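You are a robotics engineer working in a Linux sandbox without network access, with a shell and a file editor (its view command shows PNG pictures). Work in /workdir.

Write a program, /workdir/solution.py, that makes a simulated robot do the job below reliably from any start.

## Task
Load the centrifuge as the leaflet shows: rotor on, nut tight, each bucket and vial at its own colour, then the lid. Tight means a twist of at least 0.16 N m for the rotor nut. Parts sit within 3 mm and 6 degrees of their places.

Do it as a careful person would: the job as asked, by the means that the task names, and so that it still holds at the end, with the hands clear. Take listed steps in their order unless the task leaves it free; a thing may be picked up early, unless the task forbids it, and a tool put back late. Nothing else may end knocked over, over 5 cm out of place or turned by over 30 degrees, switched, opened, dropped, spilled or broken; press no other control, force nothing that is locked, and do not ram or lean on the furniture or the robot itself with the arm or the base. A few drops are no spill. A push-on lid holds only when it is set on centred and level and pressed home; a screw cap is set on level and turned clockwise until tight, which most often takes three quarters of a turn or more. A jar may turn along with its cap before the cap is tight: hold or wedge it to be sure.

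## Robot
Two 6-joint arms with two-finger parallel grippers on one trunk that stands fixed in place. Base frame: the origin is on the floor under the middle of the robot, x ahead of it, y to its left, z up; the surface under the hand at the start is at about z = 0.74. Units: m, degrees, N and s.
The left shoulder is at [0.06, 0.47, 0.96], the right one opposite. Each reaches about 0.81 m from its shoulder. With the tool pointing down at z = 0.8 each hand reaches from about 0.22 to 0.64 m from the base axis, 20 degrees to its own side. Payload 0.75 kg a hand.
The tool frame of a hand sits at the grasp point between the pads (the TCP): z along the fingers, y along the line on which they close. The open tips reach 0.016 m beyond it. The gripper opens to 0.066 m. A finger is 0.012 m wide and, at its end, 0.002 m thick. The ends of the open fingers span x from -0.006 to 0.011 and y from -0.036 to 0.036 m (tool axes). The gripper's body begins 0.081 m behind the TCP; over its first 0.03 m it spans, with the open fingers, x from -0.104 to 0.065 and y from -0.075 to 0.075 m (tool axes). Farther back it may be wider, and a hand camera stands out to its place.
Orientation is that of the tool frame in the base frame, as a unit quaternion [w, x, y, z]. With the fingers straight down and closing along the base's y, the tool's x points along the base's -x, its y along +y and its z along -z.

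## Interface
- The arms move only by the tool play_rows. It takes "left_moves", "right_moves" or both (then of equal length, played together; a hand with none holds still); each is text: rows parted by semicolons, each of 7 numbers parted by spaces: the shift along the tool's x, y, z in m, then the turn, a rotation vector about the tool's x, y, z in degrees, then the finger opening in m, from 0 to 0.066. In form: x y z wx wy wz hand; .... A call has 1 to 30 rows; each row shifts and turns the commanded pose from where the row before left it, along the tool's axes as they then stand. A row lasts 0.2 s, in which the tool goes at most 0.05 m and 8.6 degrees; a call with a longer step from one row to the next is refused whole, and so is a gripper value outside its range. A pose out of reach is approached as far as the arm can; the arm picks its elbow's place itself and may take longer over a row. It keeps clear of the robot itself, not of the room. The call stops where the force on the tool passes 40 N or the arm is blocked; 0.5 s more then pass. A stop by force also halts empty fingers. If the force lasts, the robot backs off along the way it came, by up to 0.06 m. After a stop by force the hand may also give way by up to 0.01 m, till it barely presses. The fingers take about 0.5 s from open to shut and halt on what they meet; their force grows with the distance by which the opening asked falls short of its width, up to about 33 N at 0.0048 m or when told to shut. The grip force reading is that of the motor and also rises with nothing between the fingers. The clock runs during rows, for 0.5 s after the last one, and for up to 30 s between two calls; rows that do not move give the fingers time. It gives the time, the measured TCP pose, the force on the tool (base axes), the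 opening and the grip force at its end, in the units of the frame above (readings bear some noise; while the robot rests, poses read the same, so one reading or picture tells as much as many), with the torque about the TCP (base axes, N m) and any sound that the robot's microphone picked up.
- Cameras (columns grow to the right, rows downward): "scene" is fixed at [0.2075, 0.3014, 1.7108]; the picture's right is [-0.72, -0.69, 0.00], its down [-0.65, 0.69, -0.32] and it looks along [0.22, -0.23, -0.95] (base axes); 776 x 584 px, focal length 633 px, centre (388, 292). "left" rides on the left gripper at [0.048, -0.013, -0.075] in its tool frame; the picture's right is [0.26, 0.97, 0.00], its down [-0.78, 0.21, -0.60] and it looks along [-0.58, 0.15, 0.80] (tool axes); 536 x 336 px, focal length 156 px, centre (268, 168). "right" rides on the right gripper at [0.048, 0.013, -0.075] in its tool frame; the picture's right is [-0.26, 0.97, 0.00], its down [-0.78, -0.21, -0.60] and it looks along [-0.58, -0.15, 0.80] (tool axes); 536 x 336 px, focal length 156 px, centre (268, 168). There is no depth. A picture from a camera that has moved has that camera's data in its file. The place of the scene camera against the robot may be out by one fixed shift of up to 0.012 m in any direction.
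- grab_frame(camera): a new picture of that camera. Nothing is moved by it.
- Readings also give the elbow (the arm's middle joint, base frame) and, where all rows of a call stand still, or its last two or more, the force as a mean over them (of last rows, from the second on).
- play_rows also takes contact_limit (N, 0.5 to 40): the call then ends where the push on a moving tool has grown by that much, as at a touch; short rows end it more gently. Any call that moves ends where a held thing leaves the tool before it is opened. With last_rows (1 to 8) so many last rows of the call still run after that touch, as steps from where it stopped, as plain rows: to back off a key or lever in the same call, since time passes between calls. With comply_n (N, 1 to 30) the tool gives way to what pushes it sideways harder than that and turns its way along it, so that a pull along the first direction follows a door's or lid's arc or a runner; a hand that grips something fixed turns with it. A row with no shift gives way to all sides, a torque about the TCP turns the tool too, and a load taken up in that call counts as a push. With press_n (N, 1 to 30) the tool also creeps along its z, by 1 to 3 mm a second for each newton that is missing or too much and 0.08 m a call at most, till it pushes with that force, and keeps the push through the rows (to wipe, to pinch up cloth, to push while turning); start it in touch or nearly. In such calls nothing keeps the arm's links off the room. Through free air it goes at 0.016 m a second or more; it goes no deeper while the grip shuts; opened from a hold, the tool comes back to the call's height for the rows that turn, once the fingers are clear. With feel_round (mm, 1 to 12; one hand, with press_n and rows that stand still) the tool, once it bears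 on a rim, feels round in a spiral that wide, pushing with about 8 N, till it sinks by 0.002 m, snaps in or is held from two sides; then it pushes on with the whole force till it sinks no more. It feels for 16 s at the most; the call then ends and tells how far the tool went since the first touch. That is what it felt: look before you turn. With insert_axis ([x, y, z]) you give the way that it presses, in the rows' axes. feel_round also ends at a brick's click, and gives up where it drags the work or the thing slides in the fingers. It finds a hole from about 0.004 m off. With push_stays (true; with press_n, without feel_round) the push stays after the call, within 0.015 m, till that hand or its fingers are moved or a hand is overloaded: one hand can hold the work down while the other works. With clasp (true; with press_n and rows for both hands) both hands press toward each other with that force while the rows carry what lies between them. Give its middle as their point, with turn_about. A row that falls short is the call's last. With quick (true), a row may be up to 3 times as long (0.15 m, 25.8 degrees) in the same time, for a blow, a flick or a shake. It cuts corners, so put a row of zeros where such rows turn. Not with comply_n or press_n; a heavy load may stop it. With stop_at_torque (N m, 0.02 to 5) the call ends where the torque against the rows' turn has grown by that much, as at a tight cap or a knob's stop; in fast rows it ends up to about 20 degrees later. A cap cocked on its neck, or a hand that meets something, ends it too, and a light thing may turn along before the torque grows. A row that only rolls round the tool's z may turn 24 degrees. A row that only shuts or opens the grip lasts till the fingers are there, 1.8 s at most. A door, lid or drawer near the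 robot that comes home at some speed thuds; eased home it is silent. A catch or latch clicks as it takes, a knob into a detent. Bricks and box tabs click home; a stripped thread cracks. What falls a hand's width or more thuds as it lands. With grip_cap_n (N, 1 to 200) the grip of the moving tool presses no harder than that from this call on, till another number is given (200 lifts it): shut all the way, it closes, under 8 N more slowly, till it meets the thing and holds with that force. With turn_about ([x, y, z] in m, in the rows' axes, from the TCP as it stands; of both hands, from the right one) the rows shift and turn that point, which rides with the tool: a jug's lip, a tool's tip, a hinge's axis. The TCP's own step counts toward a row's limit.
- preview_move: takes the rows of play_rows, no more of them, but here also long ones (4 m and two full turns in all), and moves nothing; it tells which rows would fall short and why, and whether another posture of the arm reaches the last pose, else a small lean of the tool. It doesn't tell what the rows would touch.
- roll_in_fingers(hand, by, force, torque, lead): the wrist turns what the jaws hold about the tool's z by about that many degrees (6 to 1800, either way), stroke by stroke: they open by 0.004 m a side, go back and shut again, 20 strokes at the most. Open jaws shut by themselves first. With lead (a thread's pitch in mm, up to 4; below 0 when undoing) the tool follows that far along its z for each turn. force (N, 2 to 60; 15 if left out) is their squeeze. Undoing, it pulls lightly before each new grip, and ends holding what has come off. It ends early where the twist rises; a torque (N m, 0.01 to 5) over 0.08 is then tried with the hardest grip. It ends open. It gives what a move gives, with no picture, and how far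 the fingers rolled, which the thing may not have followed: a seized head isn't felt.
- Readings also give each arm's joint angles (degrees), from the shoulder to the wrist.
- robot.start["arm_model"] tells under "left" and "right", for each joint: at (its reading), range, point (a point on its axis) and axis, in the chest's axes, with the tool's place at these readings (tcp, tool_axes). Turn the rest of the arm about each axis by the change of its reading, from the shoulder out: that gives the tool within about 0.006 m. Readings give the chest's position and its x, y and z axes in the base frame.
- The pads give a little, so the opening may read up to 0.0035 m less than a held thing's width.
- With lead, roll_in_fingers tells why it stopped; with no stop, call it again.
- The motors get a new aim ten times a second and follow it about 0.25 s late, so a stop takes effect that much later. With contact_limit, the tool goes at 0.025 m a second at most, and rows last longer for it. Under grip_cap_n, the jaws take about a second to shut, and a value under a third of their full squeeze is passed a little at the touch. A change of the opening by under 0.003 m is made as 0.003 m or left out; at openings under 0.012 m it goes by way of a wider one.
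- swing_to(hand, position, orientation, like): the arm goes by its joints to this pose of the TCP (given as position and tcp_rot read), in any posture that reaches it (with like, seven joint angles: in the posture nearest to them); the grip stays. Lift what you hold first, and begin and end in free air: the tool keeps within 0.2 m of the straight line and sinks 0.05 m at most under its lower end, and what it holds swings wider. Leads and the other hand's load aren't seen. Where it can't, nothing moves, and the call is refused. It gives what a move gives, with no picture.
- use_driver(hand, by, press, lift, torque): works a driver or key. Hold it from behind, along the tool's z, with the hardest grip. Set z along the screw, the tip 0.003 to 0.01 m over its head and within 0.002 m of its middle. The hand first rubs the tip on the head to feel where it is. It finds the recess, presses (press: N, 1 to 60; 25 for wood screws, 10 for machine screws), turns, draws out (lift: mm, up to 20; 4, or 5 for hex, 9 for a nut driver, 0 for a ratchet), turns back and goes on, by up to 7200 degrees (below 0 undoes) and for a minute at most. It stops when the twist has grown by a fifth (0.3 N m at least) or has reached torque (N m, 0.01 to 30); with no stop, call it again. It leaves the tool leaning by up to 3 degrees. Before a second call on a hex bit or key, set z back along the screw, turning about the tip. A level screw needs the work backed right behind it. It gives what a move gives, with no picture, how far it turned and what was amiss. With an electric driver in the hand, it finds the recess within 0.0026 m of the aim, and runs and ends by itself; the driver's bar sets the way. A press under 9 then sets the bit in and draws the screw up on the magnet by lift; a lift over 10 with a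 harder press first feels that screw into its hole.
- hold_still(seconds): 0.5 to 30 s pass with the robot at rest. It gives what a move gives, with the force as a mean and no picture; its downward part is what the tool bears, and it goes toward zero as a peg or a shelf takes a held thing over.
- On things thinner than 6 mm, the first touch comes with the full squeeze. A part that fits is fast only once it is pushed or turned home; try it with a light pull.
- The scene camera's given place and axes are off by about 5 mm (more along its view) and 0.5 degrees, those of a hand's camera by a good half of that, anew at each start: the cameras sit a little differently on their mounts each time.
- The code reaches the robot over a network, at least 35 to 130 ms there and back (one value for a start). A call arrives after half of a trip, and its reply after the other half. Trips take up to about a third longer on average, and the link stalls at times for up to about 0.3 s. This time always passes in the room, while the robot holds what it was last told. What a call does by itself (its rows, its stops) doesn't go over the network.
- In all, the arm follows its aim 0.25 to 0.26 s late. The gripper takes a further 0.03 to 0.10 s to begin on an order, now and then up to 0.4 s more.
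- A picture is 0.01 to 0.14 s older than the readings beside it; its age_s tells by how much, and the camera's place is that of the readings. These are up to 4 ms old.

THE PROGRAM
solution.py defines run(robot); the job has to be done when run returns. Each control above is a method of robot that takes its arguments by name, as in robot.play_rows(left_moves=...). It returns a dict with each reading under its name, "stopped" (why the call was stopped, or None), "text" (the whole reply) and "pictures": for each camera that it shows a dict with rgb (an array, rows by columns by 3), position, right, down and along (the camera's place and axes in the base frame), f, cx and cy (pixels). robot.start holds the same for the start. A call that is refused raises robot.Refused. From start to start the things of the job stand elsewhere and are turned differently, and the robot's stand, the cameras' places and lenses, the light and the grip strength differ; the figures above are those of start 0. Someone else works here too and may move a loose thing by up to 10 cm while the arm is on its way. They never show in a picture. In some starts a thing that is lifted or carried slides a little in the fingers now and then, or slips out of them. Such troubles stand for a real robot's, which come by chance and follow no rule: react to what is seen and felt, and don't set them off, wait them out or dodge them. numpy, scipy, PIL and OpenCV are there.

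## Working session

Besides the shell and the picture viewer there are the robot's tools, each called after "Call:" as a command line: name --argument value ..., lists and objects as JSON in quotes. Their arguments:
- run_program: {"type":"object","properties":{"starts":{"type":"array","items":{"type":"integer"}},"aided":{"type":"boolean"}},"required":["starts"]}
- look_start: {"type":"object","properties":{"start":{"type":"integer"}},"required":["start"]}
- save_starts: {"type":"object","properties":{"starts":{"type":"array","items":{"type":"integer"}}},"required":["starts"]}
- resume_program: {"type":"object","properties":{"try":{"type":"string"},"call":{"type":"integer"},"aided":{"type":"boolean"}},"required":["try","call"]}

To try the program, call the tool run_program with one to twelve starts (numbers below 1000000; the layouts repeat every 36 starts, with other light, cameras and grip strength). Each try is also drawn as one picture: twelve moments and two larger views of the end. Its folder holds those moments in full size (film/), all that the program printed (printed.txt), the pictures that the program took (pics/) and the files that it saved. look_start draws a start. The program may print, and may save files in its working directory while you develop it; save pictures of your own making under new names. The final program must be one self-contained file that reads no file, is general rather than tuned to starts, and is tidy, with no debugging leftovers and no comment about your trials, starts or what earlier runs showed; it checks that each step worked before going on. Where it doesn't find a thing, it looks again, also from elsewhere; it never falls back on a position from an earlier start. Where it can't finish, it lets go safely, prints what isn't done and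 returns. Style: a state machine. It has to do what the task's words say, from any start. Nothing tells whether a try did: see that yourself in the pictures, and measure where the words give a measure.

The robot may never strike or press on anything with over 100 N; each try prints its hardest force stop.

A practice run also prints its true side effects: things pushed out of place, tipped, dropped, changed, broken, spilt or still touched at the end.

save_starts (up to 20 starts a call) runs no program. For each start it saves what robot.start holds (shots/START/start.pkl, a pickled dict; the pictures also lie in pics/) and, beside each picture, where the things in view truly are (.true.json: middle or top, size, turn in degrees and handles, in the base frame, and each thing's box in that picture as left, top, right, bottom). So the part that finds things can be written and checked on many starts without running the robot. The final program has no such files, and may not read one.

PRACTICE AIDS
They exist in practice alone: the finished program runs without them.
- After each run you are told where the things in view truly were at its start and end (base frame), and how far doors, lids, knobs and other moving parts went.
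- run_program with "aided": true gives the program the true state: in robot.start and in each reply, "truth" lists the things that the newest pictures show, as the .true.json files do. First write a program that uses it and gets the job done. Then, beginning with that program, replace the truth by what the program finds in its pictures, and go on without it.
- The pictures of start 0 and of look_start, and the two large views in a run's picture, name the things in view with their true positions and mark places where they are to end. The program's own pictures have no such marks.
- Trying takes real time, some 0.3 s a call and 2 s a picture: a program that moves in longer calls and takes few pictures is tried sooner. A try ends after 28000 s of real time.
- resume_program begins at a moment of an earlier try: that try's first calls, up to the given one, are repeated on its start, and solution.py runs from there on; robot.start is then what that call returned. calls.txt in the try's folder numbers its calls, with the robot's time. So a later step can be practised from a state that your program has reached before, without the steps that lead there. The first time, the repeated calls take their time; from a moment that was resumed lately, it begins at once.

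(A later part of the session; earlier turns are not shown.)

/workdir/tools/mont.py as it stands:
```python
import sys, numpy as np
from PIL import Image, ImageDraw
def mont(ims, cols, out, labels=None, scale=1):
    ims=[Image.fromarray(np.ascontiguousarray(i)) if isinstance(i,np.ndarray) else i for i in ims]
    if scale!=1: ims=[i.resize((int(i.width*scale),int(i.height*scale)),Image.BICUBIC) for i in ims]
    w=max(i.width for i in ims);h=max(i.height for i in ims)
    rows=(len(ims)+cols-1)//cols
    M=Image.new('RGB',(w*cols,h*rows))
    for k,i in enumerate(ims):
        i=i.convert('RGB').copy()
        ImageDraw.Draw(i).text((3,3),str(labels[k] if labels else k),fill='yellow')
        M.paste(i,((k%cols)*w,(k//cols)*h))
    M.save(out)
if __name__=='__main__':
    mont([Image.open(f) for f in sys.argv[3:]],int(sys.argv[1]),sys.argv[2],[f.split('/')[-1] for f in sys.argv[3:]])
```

```bash
cd /workdir && cat src/50_arm.py src/60_plan.py
```

```text
# ---------------------------------------------------------------- the arms

UPPER_ARM, FOREARM, HAND = np.hypot(.06, .3), .3, .2
ELBOW_OFFSET = np.arctan2(.06, .3)
JOINT_RANGE = np.array([(-170, 170), (-100, 68), (14, 172), (-168, 168), (8, 122), (-168, 168)]) * DEG
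WIDEST = .066
PAD = np.array([.0027, 0, .0095])

# Sections of a finger: z, lowest and highest x, nearest and farthest y from its gripping face.
FINGER = np.array([(.0155, -.0021, .0074, 0, .0027), (-.03, -.0185, .017, .0045, .0216),
                   (-.038, -.0213, .0265, .0053, .028), (-.048, -.025, .0305, .0063, .028),
                   (-.06, -.025, .025, .0063, .028), (-.08, -.017, .023, .0063, .04)])
GRIPPER_BOXES = (((-.016, .023), (-.076, .076), (-.103, -.08)), ((.045, .067), (-.024, .024), (-.094, -.069)),
                 ((-.106, -.052), (-.025, .025), (-.14, -.1)), ((-.032, .03), (-.035, .035), (-.21, -.11)))


def finger_points(sections, opening, side):
    return np.array([(x, side * (y + opening / 2), z) for z, x0, x1, y0, y1 in sections
                     for x, y in itertools.product((x0, (x0 + x1) / 2, x1), (y0, y1))])


def gripper_points(opening):
    """Points on the gripper in the tool's frame, and the gap that each should keep from things."""
    levels = np.array([.0155, .008, 0, -.009, -.019, -.03, -.038, -.048, -.06, -.07])
    sections = np.transpose([np.interp(-levels, -FINGER[:, 0], column) for column in FINGER.T])
    groups = [finger_points(sections, opening, side) for side in (-1, 1)]
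    for box in GRIPPER_BOXES:
        groups.append(list(itertools.product(*(np.linspace(a, b, int((b - a) / .03) + 2) for a, b in box))))
    points = np.vstack(groups)
    return points, np.interp(-points[:, 2], (-.0155, .03, .09), (0, .003, .007))


class Fingers(Body):
    faint, sample_pixels = 6.0, 2.0

    def __init__(self, T, opening):
        super().__init__(T)
        self.opening = opening
        self.solids = [Hull(finger_points(sections, opening, side), .0008)
                       for side in (-1, 1) for sections in (FINGER[:2], FINGER[1:])]
        self.solids.append(Box((-.03, .023), (-.076, .076), (-.103, -.06)))

    def edges(self, eye):
        front, back, heel = (.0074, 0, .0155), (-.0021, 0, .0155), (-.02, .0049, -.0345)
        rows = []
        for a, b in ((front, back), (back, heel), ((.0074, .0027, .0155), (.0126, .0131, -.0095))):
            for side in (-1, 1):
                ends = (np.array([a, b, (0, .003, 0)]) + [0, self.opening / 2, 0]) * [1, side, 1]
                rows.append(line(*ends[:2], unit(ends[2] - ends[:2].mean(0)), DARK, .001))
        return np.vstack(rows)


def forward(q):
    """The tool's pose and the elbow's place, from the shoulder."""
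    fore = rz(q[0]) @ ry(q[1] + q[2])
    elbow = (rz(q[0]) @ ry(q[1] + ELBOW_OFFSET))[:, 2] * UPPER_ARM
    R = fore @ rz(q[3]) @ ry(q[4]) @ rz(q[5])
    return pose(elbow + fore[:, 2] * FOREARM + R[:, 2] * HAND, R), elbow


def backward(T):
    """Joint angles for one or many tool poses from the shoulder, and how far out the wrist is."""
    R = T[..., :3, :3]
    wrist = T[..., :3, 3] - R[..., 2] * HAND
    d = norm(wrist)
    turn, lean = np.arctan2(wrist[..., 1], wrist[..., 0]), np.arctan2(norm(wrist[..., :2]), wrist[..., 2])
    a = np.arccos(np.clip((UPPER_ARM ** 2 + d * d - FOREARM ** 2) / (2 * UPPER_ARM * d), -1, 1))
    b = np.arccos(np.clip((FOREARM ** 2 + d * d - UPPER_ARM ** 2) / (2 * FOREARM * d), -1, 1))
    c, s, cf, sf = np.cos(turn), np.sin(turn), np.cos(lean + b), np.sin(lean + b)
    M = np.stack([np.stack(axis, -1) for axis in ((c * cf, s * cf, -sf), (-s, c, 0 * c), (c * sf, s * sf, cf))], -2) @ R
    return np.stack([turn, lean - a - ELBOW_OFFSET, a + b + ELBOW_OFFSET, np.arctan2(M[..., 1, 2], M[..., 0, 2]),
                     np.arccos(np.clip(M[..., 2, 2], -1, 1)), np.arctan2(M[..., 2, 1], -M[..., 2, 0])], -1), d


def quaternion_matrix(q):
    q = unit(np.array(q, float))
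    return rot(unit(q[1:]) * 2 * np.arctan2(norm(q[1:]), q[0]))


def matrix_quaternion(R):
    v = rotvec(R)
    return [np.cos(norm(v) / 2), *(unit(v) * np.sin(norm(v) / 2))]


class Setback(Exception):
    """A step did not work as it should have."""


class TorqueReached(Setback):
    """A turn ended at the torque that it was given as its limit."""


class Arm:
    """One arm: its commands, its readings, and a running estimate of how they differ from the truth."""
    OFFSETS, SAG, BASE, DRIFT = slice(0, 6), slice(6, 9), slice(9, 15), slice(15, 21)
    DRIFT_COV = variances([.002] * 3, [.5 * DEG] * 3)
    # For each joint: its finest step, the scatter of its stops, and how fast its bias changes on the way.
    FINE = np.array([.03, .1, .12, .1, .08, .15]) * DEG
    SCATTER = np.array([.04, .2, .3, .22, .25, .2]) * DEG
    WANDER = np.array([.12, 1, 1, .9, .8, .6]) * DEG

    def __init__(self, robot, side):
        self.robot, self.side = robot, side
        self.sign = 1 if side == "left" else -1
        self.shoulder = pose(np.add(robot.start["chest position"], (.06, .47 * self.sign, 0)))
        self.mount = pose((.048, -.013 * self.sign, -.075), rz(-14.84 * DEG * self.sign) @ ry(-36.62 * DEG) @ rz(90 * DEG))
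        self.base = pose()
        self.errors = np.zeros(21)
        self.cov = variances(np.array([.7, 1, 1.5, 2, 2, 3]) * DEG, [2 * DEG] * 3, [.009] * 3, [.5 * DEG] * 3, [0] * 6)
        self.cov[self.DRIFT, self.DRIFT] = self.DRIFT_COV
        self.friction = np.c_[np.zeros(6), np.ones(6)]
        self.friction_cov = np.array([variances(3 * scatter, .35) for scatter in self.SCATTER])
        self.q = None
        self.read(robot.start)
        self.start_afresh()
        self.grip = WIDEST

    # Readings and the true pose

    def read(self, reply):
        side = self.side
        self.reading = pose(reply[side + "_position"], quaternion_matrix(reply[side + "_tcp_rot"]))
        self.opening = reply[side + "_opening"]
        self.force, self.torque = np.array(reply[side + "_ft_force"]), np.array(reply[side + "_ft_torque"])
        q = np.array(reply[side + "_joint angles"])[[0, 1, 3, 4, 5, 6]] * DEG
        q *= np.where([1, 0, 0, 1, 0, 1], -self.sign, 1)
        # The joint readings are coarser than the tool's position: refine them by it.
        T = forward(q)[0]
        J = np.transpose([gap(T, forward(q + 1e-6 * e)[0])[:3] / 1e-6 for e in np.eye(6)])
        q += np.linalg.lstsq(J, inner(self.shoulder, self.reading[:3, 3]) - T[:3, 3], rcond=.05)[0]
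        if self.q is not None:
            keep = np.ones(21)
            keep[self.DRIFT] = np.exp(-norm((q - self.q) * [1, 1, .6, .5, .5, .4]) / 1.5 - .003)
            self.errors *= keep
            self.cov *= np.outer(keep, keep)
            self.cov[self.DRIFT, self.DRIFT] += (1 - keep[-1] ** 2) * self.DRIFT_COV
        self.q = q

    def bend(self, q, errors):
        """True joint angles less their readings."""
        T, elbow = forward(q)
        out = rz(q[0])[:, 0]
        wrist = T[:3, 3] - T[:3, 2] * HAND
        hand = wrist + .5 * HAND * T[:3, 2]
        loads = np.array([hand @ out - .5, (hand - elbow) @ out - .3, (hand - wrist) @ out * np.cos(q[3])])
        bend = errors[self.OFFSETS].copy()
        bend[[1, 2, 4]] += errors[self.SAG] * loads / .5
        return bend

    def root(self, errors):
        return nudged(self.base @ self.shoulder, errors[self.BASE])

    def tool_at(self, q, errors):
        return nudged(self.root(errors) @ forward(q + self.bend(q, errors))[0], errors[self.DRIFT])

    @property
    def tool(self):
        """The best estimate of the tool's true pose."""
        return self.tool_at(self.q, self.errors)

    def postures(self, T):
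        """True joint angles and the wrist's distance from the shoulder, for one or many tool poses."""
        return backward(inverse(self.root(self.errors)) @ T)

    def joints_for(self, T):
        """What the joints read when the tool is truly at T."""
        true = self.postures(nudged(T, -self.errors[self.DRIFT]))[0]
        return true - self.bend(true - self.bend(true, self.errors), self.errors)

    # Seeing

    def picture(self, bodies):
        view = View(self.robot.grab_frame(camera=self.side)["pictures"][self.side])
        view.T = self.tool @ self.mount
        view.blockers = [Fingers(self.tool, self.opening), *bodies]
        return view

    def calibrate_mount(self):
        """Find how the camera sits on the gripper, from the fingers in its picture."""
        view = self.picture([])
        view.T, view.blockers = self.mount, []
        fit = align(view, [Fingers(pose(), self.opening)], variances([.003] * 3, [.003] * 3))
        if fit.hits[0] > .5 * fit.samples[0]:
            self.mount = view.T
            return True
        return False

    def camera_uncertainty(self):
        camera = self.tool @ self.mount
        H = np.transpose([gap(camera, self.tool_at(self.q, self.errors + 1e-6 * e) @ self.mount) / 1e-6 for e in np.eye(21)])
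        return H, H @ self.cov @ H.T + variances([.0003] * 3, [.1 * DEG] * 3)

    def learn(self, view, fit):
        """Take in where a picture was found to be taken from."""
        H, prior = self.camera_uncertainty()
        gain = self.cov @ H.T @ np.linalg.inv(prior)
        self.errors += gain @ fit.step[:6]
        self.cov -= gain @ (prior - fit.cov[:6, :6]) @ gain.T
        self.errors[self.DRIFT] += gap(self.tool, view.T @ inverse(self.mount)) * .7

    # Moving

    def friction_terms(self, q):
        """How each joint's reading less its aim depends on its bias and on its slack."""
        widths = np.array([.14, .25 + 1.1 * norm(forward(q)[0][:2, 3]), .45, .12, .15, .1]) * DEG
        return np.c_[np.ones(6), -self.lead * widths]

    def play(self, aims, grip=None, **options):
        """Command a run of joint aims, one a row or more if they lie far apart."""
        self.grip = self.grip if grip is None else grip
        rows = []
        for aim in aims:
            target = forward(aim)[0]
            step = gap(self.command, target)
            start, n = self.command, int(max(norm(step[:3]) / .045, norm(step[3:]) / (8.5 * DEG))) + 1
            for k in range(1, n + 1):
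                before, self.command = self.command, nudged(start, step * k / n)
                row = inverse(before) @ self.command
                rows.append(" ".join(f"{x:.6f}" for x in (*row[:3, 3], *rotvec(row[:3, :3]) / DEG, self.grip)))
        for first in range(0, len(rows), 30):
            reply = self.robot.play_rows(**{self.side + "_moves": "; ".join(rows[first:first + 30])}, **options)
            self.read(reply)
            if reply["stopped"]:
                self.start_afresh()
                tight = "stop_at_torque" in options and "torque" in reply["stopped"]
                raise (TorqueReached if tight else Setback)(f"the {self.side} arm was {reply['stopped']}")
            if any("out of reach" in key for key in reply):
                self.command = forward(self.q - (self.friction_terms(self.q) * self.friction).sum(1))[0]
                raise Setback(f"the {self.side} arm could not reach its aim")

    def start_afresh(self):
        """After a stop or a swing the command is the measured pose."""
        self.command, self.lead = inverse(self.shoulder) @ self.reading, np.zeros(6)
        self.friction_cov[:, 0, 0] += self.SCATTER ** 2

    def follow(self, path, grip=None, free=True, **options):
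        """Bring the joint readings along a path, leading each joint by its slack in the way it has to go."""
        before, aims, way = self.q, [], abs(path[-1] - self.q).max()
        for q in path:
            self.lead = np.clip(self.lead + (q - before) / self.FINE, -1, 1)
            terms = self.friction_terms(q)
            aims.append(q - (terms * self.friction).sum(1))
            aims[-1][2] = max(aims[-1][2], ELBOW_OFFSET + 9 * DEG)
            before = q
        self.play(aims, grip, **options)
        self.friction_cov[:, 0, 0] += (self.WANDER * (min(way, .6) + .08)) ** 2
        if free:
            spread = np.einsum("jab,jb->ja", self.friction_cov, terms)
            gain = spread / ((spread * terms).sum(1) + (self.SCATTER * (1 + 2 * min(way, .5))) ** 2)[:, None]
            self.friction += gain * (self.q - aims[-1] - (terms * self.friction).sum(1))[:, None]
            self.friction[:, 1] = np.clip(self.friction[:, 1], .2, 2.2)
            self.friction_cov -= gain[:, :, None] * spread[:, None]

    def move(self, *poses, pace=.01, grip=None, free=True, **options):
        """Go straight through true tool poses; free says that the tool ends touching nothing."""
        path, start = [], self.tool
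        for end in poses:
            step = gap(start, end)
            n = int(max(norm(step[:3]) / pace, norm(step[3:]) / (7.7 * DEG))) + 1
            path += [self.joints_for(nudged(start, step * k / n)) for k in range(1, n + 1)]
            start = end
        self.follow(path + path[-1:], grip, free, **options)

    def sweep(self, *poses, grip=None):
        """Go through true tool poses by the joints."""
        path, start = [], self.q
        for end in map(self.joints_for, poses):
            n = int(max(norm(gap(forward(start)[0], forward(end)[0])[:3]) / .03, abs(end - start).max() / (7 * DEG))) + 1
            path += [start + (end - start) * k / n for k in (*range(1, n + 1), n)]
            start = end
        self.follow(path, grip)

    def set_grip(self, opening, **options):
        self.play([backward(self.command)[0]] * 2, opening, **options)

    def swing(self, T):
        """Go to a pose in the robot's own frame by the robot's own way."""
        self.read(self.robot.swing_to(hand=self.side, position=list(T[:3, 3]), orientation=matrix_quaternion(T[:3, :3])))
        self.start_afresh()


# ---------------------------------------------------------------- planning

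LEANS = np.arange(-90, 91, 7.5) * DEG
HEADINGS = np.arange(36) * 10 * DEG
# The tool's orientations on a part, in that part's frame: for every heading, one at each
# lean from the part's axis and a last one that takes the part from end to end.
HOLDS = np.array([[rz(h) @ R for h in HEADINGS] for R in [*(ry(np.pi - lean) for lean in LEANS), rot(EX * np.pi / 2)]])
# The heading that each hold has once the part is turned by each of the headings.
TURNED = (np.arange(36)[:, None] + np.arange(36)) % 36
STOP_COST = 5.0

Transfer = namedtuple("Transfer", "cost arm hold opening target height final")


class Obstacle(Body):
    def __init__(self, T, *solids):
        super().__init__(T)
        self.solids = solids


def surroundings(base, feeder):
    """The table, what stands behind and beside the board, and the robot's own trunk."""
    return [Obstacle(pose(), Box((-.3, .9), (-1, 1), (-.1, TABLE)), Box((.27, .9), (-1, 1), (-.1, .4)),
                     feeder or Box((-.02, .6), (-.7, -.32), (-.1, FEEDER_TOP))),
            Obstacle(base, Box((-1, .155), (-1, 1), (0, .92)))]


def room(X, bodies):
    """Distance of points from the nearest of the bodies."""
    out = np.ones(X.shape[:-1])
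    for body in bodies:
        near = norm(X - body.middle) < body.radius + .06 if isinstance(body, Part) else out > 0
        out[near] = np.minimum(out[near], body.distance(X[near]))
    return out


def strain(arm, T, rise=0.0):
    """How awkward tool poses are for an arm: infinite where it cannot take them or rise from them."""
    q, stretch = arm.postures(T)
    raised = T.copy()
    raised[..., 2, 3] += rise
    cost = (np.maximum(stretch - .55, 0) / .025) ** 2 + (np.maximum(25 * DEG - q[..., 4], 0) / (12 * DEG)) ** 2
    cost += (q[..., 3] / 1.2) ** 2 + (q[..., 5] / 2) ** 2 + (np.maximum(.3 - stretch, 0) / .04) ** 2
    within = ((q > JOINT_RANGE[:, 0]) & (q < JOINT_RANGE[:, 1])).all(-1)
    return np.where(within & (stretch < .596) & (arm.postures(raised)[1] < .601), cost, np.inf)


def holds_on(part):
    T = np.tile(np.eye(4), (*HOLDS.shape[:2], 1, 1))
    T[..., :3, :3], T[..., :3, 3] = HOLDS, EZ * part.grip_height - HOLDS @ PAD
    T[-1, :, 2, 3] += part.height / 2 - part.grip_height
    return T


def width_in(part, hold):
    return np.where(abs(hold[..., 2, 1]) > .7, part.height, part.width)


def hold_costs(arms, part, T, bodies, plays=(.007, .003), rise=.035):
    """For a part at T, the cost of every hold with every arm, and the opening that goes with it."""
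    holds = holds_on(part)
    tools = T @ holds
    strains = np.array([strain(arm, tools, rise) for arm in arms])
    usable = np.isfinite(strains).any(0) & (abs(tools[..., 2, 1]) < .4) & (tools[..., 2, 2] < .05)
    costs, openings = np.full(usable.shape, np.inf), np.zeros(usable.shape)
    widths = width_in(part, holds)
    for width, play in itertools.product((part.width, part.height), plays):
        todo, opening = usable & (widths == width) & (costs > 1.5), min(width + 2 * play, WIDEST)
        points, margins = gripper_points(opening)
        X = points @ np.swapaxes(tools[todo][:, :3, :3], 1, 2) + tools[todo][:, None, :3, 3]
        space = room(X, bodies)
        if part.radius > part.width:
            space = np.minimum(space, part.solids[0].distance(inner(T, X)))
        spare = (space - margins).min(1)
        cost = np.where(spare > 0, 3 * np.maximum(1 - spare / .004, 0) ** 2 + 2 - (opening - width) / plays[0], np.inf)
        openings[todo] = np.where(cost < costs[todo], opening, openings[todo])
        costs[todo] = np.minimum(cost, costs[todo])
    slant = np.arccos(np.clip(-tools[..., 2, 2], -1, 1))
    return strains + costs + (slant / (45 * DEG)) ** 2 + (tools[..., 2, 1] / .12) ** 2, openings


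def resting_places(part, bodies):
    """Free poses in which a part can be put down on the way, upright or else lying."""
    front = min(-.125, -.093 - part.radius)
    places = [(front, y, 0) for y in (-.09, -.045, 0, .045, .09)] + [(.055, y, 0) for y in (-.165, .165)]
    if part.radius < .02:
        places += [(-.068, y, HOUSING.high[2]) for y in (-.078, .078)]
        places += [(*(rack.low + rack.high)[:2] / 2, rack.high[2]) for rack in (BUCKET_RACK, VIAL_RACK)]
    poses = [pose(place) for place in places if BOARD.distance(np.multiply(place, (1, 1, 0)) + [-.007, 0, -.001]) < 0]
    if part.lying:
        poses += [shifted(T, (*(place - outer(T, EZ * part.height / 2)[:2]), 0))
                  for place in ((-.125, 0), (.02, .16), (.04, -.16)) for T in list(rests(part, 0, part.tilts[-1]))[::2]]
    others = [body for body in bodies if isinstance(body, Part)]
    points = np.vstack([part.points, part.points * (1, 1, .5)])
    poses = [T for T in poses if room(outer(T, points), others).min() > .015
             and min(solid.distance(outer(T, points) + EZ * .003).min() for solid in Kit.solids) > .002]
    return poses + [part.T] * (part.flat and not part.placed)


def plan_transfer(arms, part, goal, bodies, detours):
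    """The first transfer of the cheapest way to a goal, with or without stops to take a new hold."""
    taking, openings = hold_costs(arms, part, part.T, bodies)
    # The camera has to see past the part to the hole, and not at a grazing angle.
    sight = np.c_[[*np.minimum(((LEANS / DEG - 8) / 22) ** 2, ((LEANS / DEG + 60) / 15) ** 2 + 3), np.inf]]
    wrong_way = np.where(part.keyed & (np.arange(36) % 18 > 0), np.inf, 0)[:, None]
    ends = np.array([(hold_costs(arms, part, shifted(goal, EZ * max(height, 0)), bodies, (.003,), part.entry + .012 - height)[0]
                      + sight + 1.5 * k)[..., TURNED] + wrong_way for k, height in enumerate(part.let_go)])
    options = list(ends + (0 if part.flat or part.kind == "lid" else np.inf))
    targets = [(goal, height, True) for height in part.let_go]
    places = resting_places(part, bodies) if detours else []
    if places:
        stops = np.array([hold_costs(arms, part, T, bodies)[0][..., TURNED] + T[2, 3] / .06 for T in places])
        onward = ends.min((0, 3)) + np.array([0 if tilt(T) < 33 * DEG else np.inf for T in places])[:, None, None, None]
        for _ in range(3):
            to_go = STOP_COST + (stops + onward[:, :, :, None]).min((1, 2, 4))
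            through = stops + to_go[:, None, None, :, None]
            onward = np.minimum(onward, through.min((0, 3)))
        options += list(through)
        targets += [(T, 0.0, False) for T in places]
    costs = np.array(options) + taking[:, :, None]
    best = option, arm, lean, turn, side = np.unravel_index(np.argmin(costs), costs.shape)
    target, height, final = targets[option]
    return Transfer(costs[best], arms[arm], holds_on(part)[lean, side], openings[lean, side],
                    target @ pose(R=rz(HEADINGS[turn])), height, final)


def plan_stroke(arms, nut, bodies):
    """The arm, the hold to begin with and the clockwise angle that turn the nut farthest at one go."""
    costs = hold_costs(arms, nut, pose((*SPINDLE, nut.seat)), bodies, (.004,), .03)[0]
    best = (0, None, None, 0)
    for arm, lean, first in np.argwhere(costs < 9):
        sides = list(itertools.takewhile(lambda side: costs[arm, lean, side] < 9, (first - np.arange(13)) % 36))
        worth = len(sides) - 1 - abs(LEANS[lean]) * 5 - costs[arm, lean, sides].mean() / 2
        if len(sides) > 2 and (best[1] is None or worth > best[0]):
            best = worth, arms[arm], holds_on(nut)[lean, first], HEADINGS[len(sides) - 1]
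    return best[1:]
```

```bash
cd /workdir && cat src/70_cell.py src/80_job.py
```

```text
# ---------------------------------------------------------------- the work cell

# Where the hands wait, in the robot's frame, for the left side.
PARKING = ((.3, .46, 1.05), (.22, .66, 1.05))
SURE = 400

InHand = namedtuple("InHand", "hold hits samples")


def fit_in_hand(view, part, tool, hold, slide, swing):
    """Fit a held part's pose in the tool's frame: it slides mostly downward, and swings about the pads."""
    part.T, closing = tool @ hold, tool[:3, 1]
    across = unit(np.cross(closing, EZ))
    shifts = (np.cross(closing, across) * slide, across * slide / 5, closing * .0003)
    turns = (closing * swing, np.cross(closing, part.T[:3, 2]) * (.3 * DEG + swing / 15), part.T[:3, 2] * swing * part.keyed)
    spread = np.array([*(np.r_[shift, 0, 0, 0] for shift in shifts),
                       *(np.r_[np.cross(axis, part.T[:3, 3] - outer(tool, PAD)), axis] for axis in turns)])
    fit = align(view, loose=part, loose_cov=spread.T @ spread)
    return InHand(inverse(tool) @ part.T, fit.hits[1], fit.samples[1])


class Cell:
    """The arms, the kit and the parts as they are known, with the moves and looks that all steps share."""

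    def __init__(self, robot):
        self.robot, self.kit, self.parts = robot, Kit(), []
        self.arms = [Arm(robot, side) for side in ("left", "right")]
        self.base, self.feeder, self.active = None, None, None
        self.held, self.in_hand, self.as_taken = None, None, None

    def obstacles(self, but=None):
        return [self.kit, *surroundings(self.base, self.feeder), *(part for part in self.parts if part is not but)]

    def loose(self):
        return [part for part in self.parts if not part.placed and part is not self.held]

    # Looking

    def overview(self):
        """Find the kit and the parts with the scene camera; False if the kit is not to be seen."""
        view = View(self.robot.grab_frame(camera="scene")["pictures"]["scene"])
        base = find_kit(view, self.kit)
        if base is None:
            return False
        if self.base is None or norm(gap(inverse(base), inverse(self.base)) * [1, 1, 1, .3, .3, .3]) > .004:
            self.base, self.parts = base, [part for part in self.parts if part.placed]
            for arm in self.arms:
                arm.base = base
        self.take_stock(view)
        return True

    def look(self, arm, part=None, cov=None):
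        """Take a picture with a hand, place it on the kit, and refine the pose of one part in it.

        Returns the view, and whether that part was seen.
        """
        if self.held:
            self.held.T = arm.tool @ self.in_hand
        view = arm.picture([self.kit, *self.parts])
        landmarks = [self.kit] + [p for p in self.parts if p.placed and p.kind == "rotor" and p is not part]
        before, start = part and part.T, view.T
        for doubt in (0, 8):
            arm.cov[arm.DRIFT, arm.DRIFT] += doubt * arm.DRIFT_COV
            fit = align(view, landmarks, arm.camera_uncertainty()[1], part, cov)
            if fit.hits[0] >= .35 * fit.samples[0] or fit.samples[0] < 30:
                break
            view.T = start
            if part:
                part.T = before
        else:
            raise Setback("the kit is not where it was")
        seen = fit.hits[1] >= max(8, .45 * fit.samples[1])
        arm.learn(view, fit)
        view.blockers[0].T = view.T @ inverse(arm.mount)
        if part and not seen:
            part.T = before
        return view, seen

    def take_stock(self, view, doubted=None):
        """Bring the list of loose parts up to date with a view; a doubted part has to be found anew."""
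        self.feeder = self.feeder or find_feeder(view)
        matches = {part: recognise(view, part) for part in self.loose()}
        unsure = [part for part, match in matches.items() if match is None or match < .7 or part is doubted]
        found = Search(view, self.kit, [part for part in self.parts if part not in unsure]).find()
        for old in unsure:
            new = min(found, key=lambda part: norm(part.middle - old.middle), default=None)
            if new and norm(new.middle - old.middle) < .016:
                found.remove(new)
                if old is doubted or new.detail > .9 * old.detail:
                    self.parts[self.parts.index(old)] = new
            elif matches[old] is not None and matches[old] < .45:
                self.parts.remove(old)
        for new in sorted(found, key=lambda part: -part.detail):
            lacking = sum(str(part) == str(new) for part in self.parts) < new.count
            clear = room(outer(new.T, new.points * (.5, .5, 1)), self.parts).min() > 0
            if clear and (lacking or new.detail > SURE) and not (self.feeder and self.feeder.distance(new.middle) < 0):
                self.parts.append(new)

    def take(self, arm, part):
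        self.held, part.placed = part, False
        self.in_hand = self.as_taken = inverse(arm.tool) @ part.T

    def look_in_hand(self, arm, view):
        """Measure how the held part sits in the fingers, and notice if it has slid or swung."""
        part, tool = self.held, view.T @ inverse(arm.mount)
        near, far = (fit_in_hand(view, part, tool, self.as_taken, *doubt) for doubt in ((.0004, .6 * DEG), (.005, 10 * DEG)))
        moved = norm(outer(far.hold, part.points) - outer(self.as_taken, part.points)).max()
        if far.hits > 1.1 * near.hits + 2 or (moved > .0015 and far.hits >= max(near.hits, .6 * far.samples)):
            self.as_taken = far.hold
            near = far
        self.in_hand = near.hold
        part.T = arm.tool @ self.in_hand

    # Moving

    def clearance(self, arm, tools):
        points = gripper_points(arm.opening if self.held else arm.grip)[0]
        if self.held:
            points = np.vstack([points, outer(self.in_hand, self.held.points)])
        return room(np.array([outer(T, points) for T in tools]), self.obstacles(self.held)).min(1)

    def raised(self, arm, T, level):
        """T lifted to a level, and drawn toward the shoulder as far as the arm's reach demands."""
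        T = shifted(T, EZ * max(level - T[2, 3], 0))
        wrist = T[:3, 3] - T[:3, 2] * HAND - arm.root(arm.errors)[:3, 3]
        excess = norm(wrist[:2]) - np.sqrt(.598 ** 2 - wrist[2] ** 2)
        return shifted(T, -unit(wrist * [1, 1, 0]) * max(excess, 0))

    def rise(self, arm, height):
        arm.move(self.raised(arm, arm.tool, arm.tool[2, 3] + height), pace=.008)

    def travel(self, arm, goal, grip=None):
        """Go to a pose through free air, no higher than it takes to keep clear of things."""
        if self.active not in (None, arm):
            self.park()
        self.active = arm
        root, goal, best = arm.root(arm.errors), self.raised(arm, goal, -1), None
        for level in np.arange(.03, .31, .03):
            stops = [arm.tool, self.raised(arm, arm.tool, level), self.raised(arm, goal, level), goal]
            qs = arm.postures(np.array(stops))[0]
            spare = []
            for k, (a, b) in enumerate(zip(qs, qs[1:])):
                gaps = self.clearance(arm, [root @ forward(a + t * (b - a))[0] for t in np.linspace(0, 1, 25 if k == 1 else 7)])
                spare.append(gaps.min() - min(.028, (gaps[0] - .002, .028, gaps[-1] - .002)[k]))
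            if best is None or min(spare) > best[0] + .002:
                best = min(spare), stops
            if min(spare) >= 0:
                break
        stops = best[1]
        vias = [T for T, before in zip(stops[1:3], stops) if min(norm(gap(before, T)), norm(gap(T, goal))) > .006]
        arm.sweep(*vias, goal, grip=grip)

    def parking(self, arm, choice=0):
        return pose(np.multiply(PARKING[choice], (1, arm.sign, 1)), ry(np.pi))

    def park(self):
        """Take the working hand out of the way."""
        if self.active:
            self.travel(self.active, self.base @ self.parking(self.active))
            self.active = None

    def viewpoint(self, X, distance):
        """The arm and the tool pose that best look at a point from a distance, or None."""
        best = (np.inf, None, None)
        for arm in self.arms:
            T = np.tile(np.eye(4), (*HOLDS[:-1].shape[:2], 1, 1))
            T[..., :3, :3] = HOLDS[:-1]
            T[..., :3, 3] = X - HOLDS[:-1] @ (arm.mount[:3, 3] + arm.mount[:3, 2] * distance)
            costs = (strain(arm, T) + abs(LEANS[:, None] / DEG + 7) / 10).ravel()
            order = np.argsort(costs)[:60]
            T = T.reshape(-1, 4, 4)[order]
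            costs = np.where(self.clearance(arm, T) > .03, costs[order], np.inf)
            if costs.min() < best[0]:
                best = costs.min(), arm, T[np.argmin(costs)]
        return best[1:]


# ---------------------------------------------------------------- the job

# Points that the hands look at: always the first four, the others while a part is lacking.
LOOKOUTS = ((-.11, .19), (.08, .22), (-.1, -.2), (.08, -.2), (-.17, -.12), (-.1, -.32), (-.18, -.28), (.16, -.24),
            (-.16, 0), (.035, 0), (-.19, .14), (-.16, .3), (-.02, .14), (-.04, .31), (.15, .28))
MOST_SETBACKS = 25
TIGHT, NUT_TURNS = .2, 9


class Slot:
    """The place of one part: on the spindle, or at a point of the part in another slot."""

    def __init__(self, sort, colour=None, carrier=None, at=(0, 0)):
        self.sort, self.colour, self.carrier, self.at, self.part = sort, colour, carrier, at, None

    def __str__(self):
        return str(self.sort(None, self.colour))

    @property
    def T(self):
        xy = outer(self.carrier.part.T, (*self.at, 0))[:2] if self.carrier else SPINDLE
        return pose((*xy, self.sort.seat))

    def takes(self, part):
        return type(part) is self.sort and part.colour == self.colour


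class Job:
    """A state machine: each state is a method that does one step and returns the next state."""

    def __init__(self, robot):
        self.robot, self.cell = robot, Cell(robot)
        rotor = Slot(Rotor)
        buckets = [Slot(Bucket, colour, rotor, at) for colour, at in Rotor.holes]
        self.nut = Slot(Nut)
        self.stages = [[rotor], [self.nut], buckets, [Slot(Vial, slot.colour, slot) for slot in buckets], [Slot(Lid)]]
        self.slot = self.part = self.transfer = self.origin = None
        self.tight = False
        self.setbacks, self.surveys, self.replans = [], 0, 0

    def run(self):
        state = self.survey
        while state:
            try:
                state = state()
            except (Setback, self.robot.Refused) as setback:
                self.setbacks.append(str(setback))
                if len(self.setbacks) > MOST_SETBACKS + 3:
                    break
                state = self.recover
        missing = [str(slot) for stage in self.stages for slot in stage if not slot.part]
        if missing:
            print(f"Not done, as {self.setbacks[-1]}. Not in place: {', '.join(missing)}.",
                  "The rotor nut is tight." if self.tight else "The rotor nut is not tight.")

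    # Helpers

    @property
    def arm(self):
        return self.transfer.arm

    def lacking(self):
        """The empty slots for which no part is known."""
        spare, out = self.cell.loose(), []
        for slot in (slot for stage in self.stages for slot in stage if not slot.part):
            part = next(filter(slot.takes, spare), None)
            spare.remove(part) if part else out.append(slot)
        return out

    def target(self):
        """Where the held part is to go, by the newest measurements."""
        T = self.transfer.target
        return pose(self.slot.T[:3, 3], T[:3, :3]) if self.transfer.final else T

    def tool_for(self, height):
        """The tool's pose that holds the part at a height over its target."""
        return shifted(self.target(), EZ * height) @ inverse(self.cell.in_hand)

    def height(self):
        """How far the held part is over its target."""
        return self.part.T[2, 3] - self.target()[2, 3]

    def check_hold(self):
        if not -.0045 < self.arm.opening - width_in(self.part, self.transfer.hold) < .002:
            raise Setback(f"the {self.part} is not between the fingers")

    def watch(self):
        """Measure the held part and what it goes into, in one picture."""
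        self.check_hold()
        carrier = self.slot.carrier.part if self.transfer.final and self.slot.carrier else None
        view, _ = self.cell.look(self.arm, carrier, carrier and carrier.play)
        self.cell.look_in_hand(self.arm, view)

    def track(self, shift):
        if not self.cell.look(self.arm, self.part, self.part.freedom(shift, 3 * DEG))[1]:
            raise Setback(f"the {self.part} is not where it was")

    # States

    def survey(self):
        """Find the kit and the parts from afar, then look closer with the hands."""
        cell = self.cell
        cell.park()
        for choice in np.roll(range(len(PARKING)), self.surveys):
            for arm in cell.arms:
                arm.swing(cell.parking(arm, choice))
            if cell.overview():
                break
        else:
            raise Setback("the kit is not to be seen")
        first, self.surveys = self.surveys == 0, self.surveys + 1
        if first:
            for arm in cell.arms:
                arm.calibrate_mount()
        for k, point in enumerate(LOOKOUTS):
            if self.lacking() or (first and k < 4):
                arm, T = cell.viewpoint(np.array([*point, .025]), .22 if k < 4 else .19)
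                if arm:
                    cell.travel(arm, T, WIDEST)
                    cell.take_stock(cell.look(arm)[0])
        return self.choose

    def choose(self):
        """Pick the next slot, the part for it and the way to get it there."""
        cell = self.cell
        if self.nut.part and not self.tight:
            return self.tighten
        slots = next(filter(None, ([slot for slot in stage if not slot.part] for stage in self.stages)), None)
        if not slots:
            return self.finish
        if any(slot in self.lacking() for slot in slots):
            self.setbacks.append("a part is not to be found")
            return self.survey if self.setbacks.count(self.setbacks[-1]) < 6 else self.finish
        # The hardest place to reach comes first, while there is most room round it.
        for slot in sorted(slots, key=lambda s: -min(norm((arm.root(arm.errors) - s.T)[:2, 3]) for arm in cell.arms)):
            for detours in (False, True):
                plans = [(plan_transfer(cell.arms, part, slot.T, cell.obstacles(part), detours), part)
                         for part in filter(slot.takes, cell.loose())]
                self.transfer, self.part = min(plans, key=lambda plan: plan[0].cost + 5 * (plan[1].detail < SURE))
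                if self.transfer.cost < (np.inf if detours else STOP_COST + 2):
                    self.slot = slot
                    return self.approach
        for part in filter(slots[0].takes, cell.loose()):
            cell.parts.remove(part)
        raise Setback(f"there is no way to take the {slots[0]} to its place")

    def approach(self):
        """Go over the part and make sure that it lies as the plan has it."""
        cell, part, planned = self.cell, self.part, self.part.T
        cell.travel(self.arm, shifted(planned @ self.transfer.hold, EZ * .05), min(self.transfer.opening + .01, WIDEST))
        part.detail = 0
        cell.take_stock(cell.look(self.arm)[0], part if len(part.tilts) > 1 else None)
        for now in filter(self.slot.takes, cell.loose()):
            if now.keyed:
                now.T = min(now.T, now.T @ pose(R=rz(np.pi)), key=lambda T: norm(gap(planned, T)))
            elif not now.lying:
                now.T = pose(now.T[:3, 3], between(planned[:3, 2], now.T[:3, 2]) @ planned[:3, :3])
            step = gap(planned, now.T)
            if norm(step[:3]) < .004 and norm(step[3:]) < 8 * DEG:
                self.part, self.replans = now, 0
                return self.grasp
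        self.replans += 1
        if self.replans > 4:
            self.replans = 0
            raise Setback(f"the {part} is not where it was")
        return self.choose

    def grasp(self):
        cell, arm, part, hold = self.cell, self.arm, self.part, self.transfer.hold
        for height, doubt in ((.022, .002), (0, .001)):
            arm.move(shifted(part.T @ hold, EZ * height), pace=.007, grip=self.transfer.opening)
            self.track(doubt)
        for _ in range(2):
            if norm(gap(part.T @ hold, arm.tool)[:3]) > .0012:
                arm.move(part.T @ hold, pace=.006)
        arm.set_grip(0)
        self.check_hold()
        cell.look(arm, part, part.freedom(.002, 3 * DEG))
        cell.take(arm, part)
        self.origin = part.T
        cell.rise(arm, .045)
        self.check_hold()
        cell.look_in_hand(arm, cell.look(arm)[0])
        return self.insert if self.transfer.final else self.set_down

    def set_down(self):
        """Put the held part down on its resting place."""
        self.cell.travel(self.arm, self.tool_for(.03))
        self.watch()
        self.arm.move(self.tool_for(.012), pace=.006)
        self.watch()
        for depth in (.002, .005):
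            self.arm.move(self.tool_for(-depth), pace=.004, free=False)
            self.watch()
            if self.height() < .0015:
                break
        return self.release

    def insert(self):
        """Lower the part into its place, and come back up for another aim if it lands on the rim."""
        arm, entry = self.arm, self.part.entry
        self.cell.travel(arm, self.tool_for(entry + .035))
        self.watch()
        for _ in range(8):
            for over in (.018, .011, .005):
                arm.move(self.cell.raised(arm, self.tool_for(entry + over), -1), pace=.005)
                if over != .011:
                    self.watch()
            arm.move(self.tool_for(entry - .008), pace=.004, free=False)
            self.watch()
            if self.height() < max(entry - .004, self.part.proud):
                arm.move(self.tool_for(self.transfer.height), pace=.004, free=False)
                self.watch()
                if self.height() < max(self.transfer.height + .005, self.part.proud):
                    return self.release
            self.cell.rise(arm, entry + .025 - self.height())
        raise Setback(f"the {self.part} does not go into its place")

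    def release(self):
        cell, part = self.cell, self.part
        self.arm.set_grip(min(width_in(part, self.transfer.hold) + .007, WIDEST))
        cell.held = None
        T = self.target()
        part.T = pose((*part.T[:2, 3], T[2, 3] + .005 * (self.transfer.final and part.kind == "rotor nut")), T[:3, :3])
        cell.rise(self.arm, .04)
        return self.check

    def check(self):
        """See that the part stands where it was put."""
        part, final = self.part, self.transfer.final
        seen = self.cell.look(self.arm, part, part.freedom(.002, 3 * DEG) + variances(0, 0, .003 * final, .03 * final, .03 * final, 0))[1]
        off = gap(self.target(), part.T)
        if not seen or (final and (norm(off[:2]) > .003 or off[2] > part.proud or norm(off[3:]) > 6 * DEG)):
            raise Setback(f"the {part} did not stay where it was put")
        if final:
            part.placed, self.slot.part = True, part
            part.T = pose(part.T[:3, 3], rz(heading(part.T)))
        return self.choose

    def tighten(self):
        """Screw the nut down stroke by stroke, till it sits on the rotor and bears the twist twice running."""
        cell, nut = self.cell, self.nut.part
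        arm, hold, arc = plan_stroke(cell.arms, nut, cell.obstacles(nut))
        if not arm:
            raise Setback("there is no room to turn the nut")
        opening, borne = nut.width + .009, 0
        angles = np.linspace(0, arc, int(arc / (7.3 * DEG)) + 2)

        def tool(angle):
            return pose((*SPINDLE, nut.T[2, 3]), rz(-angle)) @ hold

        cell.travel(arm, shifted(tool(0), EZ * .025), opening)
        for _ in range(int(NUT_TURNS * 2 * np.pi / arc)):
            cell.look(arm, nut, variances(.0005, .0005, .001, 0, 0, 0))
            for _ in range(2):
                if norm(gap(tool(0), arm.tool)[:3]) > .0022:
                    arm.move(tool(0), pace=.006)
            arm.set_grip(0)
            if abs(arm.opening - nut.width) > .004:
                raise Setback("the nut is not between the fingers")
            try:
                arm.move(*map(tool, angles[1:]), free=False, stop_at_torque=TIGHT)
                borne = 0
            except TorqueReached:
                borne += 1
            arm.set_grip(opening)
            if borne >= 2 and nut.T[2, 3] < nut.seat + .003:
                self.tight = True
                cell.rise(arm, .04)
                return self.choose
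            reached = min(angles, key=lambda angle: norm(gap(tool(angle), arm.tool)))
            arm.move(*map(tool, angles[angles <= max(reached - .01, 0)][::-1]))
        raise Setback("the nut does not get tight")

    def recover(self):
        """After a setback: get the hand clear, put down what it still holds, and take stock anew."""
        cell, arm = self.cell, self.cell.active
        if len(self.setbacks) > MOST_SETBACKS:
            return self.finish
        if arm:
            if cell.held:
                arm.set_grip(0)
                if abs(arm.opening - width_in(cell.held, self.transfer.hold)) < .0045:
                    return self.put_aside
                cell.parts.remove(cell.held)
                cell.held = None
            arm.set_grip(min(max(arm.opening + .007, arm.grip), WIDEST))
            cell.rise(arm, .05)
        for part in cell.loose():
            part.detail = min(part.detail, SURE)
        return self.survey

    def put_aside(self):
        """Find the nearest resting place for the held part."""
        cell, arm, part = self.cell, self.arm, self.cell.held
        cell.rise(arm, .04)
        cell.look_in_hand(arm, cell.look(arm)[0])
        holds = holds_on(part)
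        lean, side = np.unravel_index(np.argmin(norm((holds - inverse(cell.in_hand)).reshape(*holds.shape[:2], 16))), holds.shape[:2])
        options = [(cost, T @ pose(R=rz(HEADINGS[turn]))) for T in [*resting_places(part, cell.obstacles(part))[:-1], self.origin]
                   for turn, cost in enumerate(hold_costs([arm], part, T, cell.obstacles(part))[0][0, lean, TURNED[side]])]
        self.transfer = self.transfer._replace(target=min(options, key=lambda option: option[0])[1], final=False)
        return self.set_down

    def finish(self):
        self.cell.park()


def run(robot):
    Job(robot).run()
```

```bash
cd /workdir; cat tools/inhand.py; cat tools/sum.py; cat tools/dv.py
```

```text
from dv import *
run=sys.argv[1]; L=loadlog(run); VV=load(f'/workdir/runs/{run}/views.pkl'); anchor=None; last=None; line=''
byn={}
for d in VV: byn.setdefault(d['n'],[]).append(d)
for n,ds in byn.items():
    d=ds[-1]
    if d['blockers'][0][0]!='Fingers': continue
    held=len(ds)==2 and len(d['bodies'])<=3
    if not held:
        if len(d['bodies'])==2: last=d
        if line: print(line)
        anchor=None; line=''; continue
    v,bs=getview(L,d); p=mk(d['bodies'][1]); tool=d['blockers'][0][2]
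    v.blockers=[b for b in v.blockers if not(isinstance(b,Part) and type(b) is type(p) and norm(b.middle-p.middle)<.02)]+[p]
    if anchor is None: anchor=inverse(last['blockers'][0][2])@last['bodies'][1][2]; line='%d %s'%(n,p)
    f=fit_in_hand(v,p,tool,anchor,.005,10*DEG); a=tool@anchor; e=(p.T[:3,3]-a[:3,3])*1000; across=unit(np.cross(tool[:3,1],EZ))
    line+=' |%.1f %.1f %.1f %d%%'%(e@across,e@tool[:3,1],e[2],100*f.hits/f.samples)
    if len(d['bodies'])==3 and d['bodies'][2][0]=='Bucket':
        b=[x for x in v.blockers if isinstance(x,Bucket) and norm(x.T[:3,3]-d['bodies'][2][2][:3,3])<.005][0]; r=[x for x in v.blockers if isinstance(x,Rotor)][0]
        H=min((outer(r.T,(*at,0)) for _,at in r.holes),key=lambda h:norm(h-b.T[:3,3])); b.T=pose((*H[:2],.066)); ff=align(v,loose=b,loose_cov=b.play)
        line+=' B(%.1f %.1f %d%%)'%(*ff.step[6:8]*1000,100*ff.hits[1]/max(ff.samples[1],1))
import sys,re
for run in sys.argv[1:]:
    L=open(f'/workdir/runs/{run}/trace.txt').read().split('\n'); print('#',run); cur=''; st=''
    for i,l in enumerate(L):
        m=re.match(r' *(\d+) == (\w+) t(\d+) ?(.*)',l)
        if m:
            st=m[2]
            if st in('approach','tighten','survey','finish','put_aside'):
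                if cur: print(cur)
                cur='%s %s'%(m[1],m[4].split('[')[0]+(' t'+m[4].split(' t')[1].split()[0] if m[4] and ' t0' not in m[4] else '') if st=='approach' else st.upper())
        elif ' plan ' in l: w=l.split(); cur+=' %s%s/%s%s'%(w[2][0].upper(),w[4],w[6],'' if w[-1]=='True' else ' STAGE')
        elif 'SETBACK' in l: cur+=' !!%s:%s'%(l.split()[0],l.split('SETBACK')[1][:70])
        elif 'END' in l or 'CUT' in l or 'Error' in l: print(cur); cur=l[:40]
        elif ' held ' in l:
            if 'SLID' in l: cur+=' slid'+re.sub(r' +',' ',re.search(r'SLID(\[.*?\]\[.*?\])',l)[1])
            if st=='insert':
                o=[float(x) for x in re.search(r'off\[(.*?)\]',l)[1].split()]
                if 'STAB' in L[i-2]: cur+=' (%.1f %.1f %.0f)'%tuple(o)
        elif 'stock' in l and not l.endswith('[] + []') and int(l.split()[0])>3: cur+=' '+re.sub(r' +',' ',l.split('stock')[1]).replace("'",'').replace('.','')[:150]
        elif 'look2' in l: cur+=' look2'
        elif '!!' in l and 'stopped' not in l: cur+=' '+l.split('!!')[1][:80]
        elif '!!' in l and st=='tighten': cur+=' stop@'+l.split()[0]
    print(cur)
import sys,pickle,json,time
sys.path.insert(0,'/workdir/tools')
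from lib import *
import lib
from mont import mont
from geo import truth,start
np.set_printoptions(precision=2,suppress=True,linewidth=200)
def kit_true(s):
    b=[t for t in truth(s) if 'white centri' in t['name']][0]; R=rz((b['yaw']+90)*DEG)
    return pose(np.r_[b['centre'][:2],.75]-R@[.0225,0,0],R)
def overlay(v,bodies,k=1,box=None,gamma=.8,pts=None):
    im=cv2.resize((255*np.clip(v.rgb/255,0,1)**gamma).astype(np.uint8),None,fx=k,fy=k,interpolation=cv2.INTER_CUBIC)
    P=[v.project(v.edges_of(b)[:,:3]) for b in bodies]+([pts] if pts is not None else [])
    for i,U in enumerate(P):
        for u in (U+.5)*k-.5:
            if abs(u).max()<1e4: cv2.circle(im,(int(u[0]*16),int(u[1]*16)),8 if k<3 else 14,[(255,255,0),(0,255,255),(255,0,255)][min(i,2)],-1,cv2.LINE_AA,4)
    if box is not None:
        x0,y0,x1,y1=[int(b) for b in box]; out=np.zeros(((y1-y0)*k,(x1-x0)*k,3),np.uint8); c=im[max(0,y0*k):max(0,y1*k),max(0,x0*k):max(0,x1*k)]
        out[max(0,-y0*k):max(0,-y0*k)+c.shape[0],max(0,-x0*k):max(0,-x0*k)+c.shape[1]]=c; im=out
    return im
KINDS={'rotor':Rotor,'nut':Nut,'bucket':Bucket,'vial':Vial,'lid':Lid}
def true_parts(things,K):
    out=[]
    for t in things:
        n=t['name'].split()
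        if n[-1] in KINDS and 'size' in t:
            p=KINDS[n[-1]](None,n[0] if n[0] in COLOURS else None); p.info=t
            c=inner(K,np.array(t['centre'])); R=rz((t['yaw']+90)*DEG-heading(K)) if n[-1]=='rotor' else np.eye(3)
            p.T=pose(c-R[:,2]*p.height/2,R); out.append(p)
    return out
class Fake:
    class Refused(Exception): pass
    def __init__(s,st): s.start=st
def load(path):
    out=[]
    with open(path,'rb') as f:
        while True:
            try: out.append(pickle.load(f))
            except Exception: return out
def loadlog(run):
    L=load(f'/workdir/runs/{run}/log.pkl'); return {(e[3] if len(e)>3 else i):e for i,e in enumerate(L)}
def mk(d):
    n,col,T,op=d
    if n=='Kit': return Kit()
    if n=='Fingers': return Fingers(T,op)
    return getattr(lib,n)(T,col)
def getview(L,d):
    v=View(list(L[d['n']][2]['pictures'].values())[0]); v.T=d['T']; v.blockers=[mk(b) for b in d['blockers']]
    bs=[]
    for b in d['bodies']:
        same=[x for x,y in zip(v.blockers,d['blockers']) if y[0]==b[0] and np.allclose(y[2],b[2])]
        bs.append(same[0] if same else mk(b))
    return v,bs
def show(run,ns,k=2,box=(140,20,400,230),cols=3,marks=True,out='view/a.png',gamma=.8):
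    L=loadlog(run); V={d['n']:d for d in load(f'/workdir/runs/{run}/views.pkl')}; ims=[]
    for n in ns:
        if n in V: v,bs=getview(L,V[n])
        else: v,bs=View(list(L[n][2]['pictures'].values())[0]),[]
        ims.append(overlay(v,bs if marks else [],k,box,gamma))
    mont(ims,cols,'/workdir/'+out,ns)
def loadck(run,n):
    class U(pickle.Unpickler):
        def persistent_load(s,i): return None if i=='robot' else getattr(lib,i[4:])
    return U(open(f'/workdir/runs/{run}/ck_{n}.pkl','rb')).load()[1]
```

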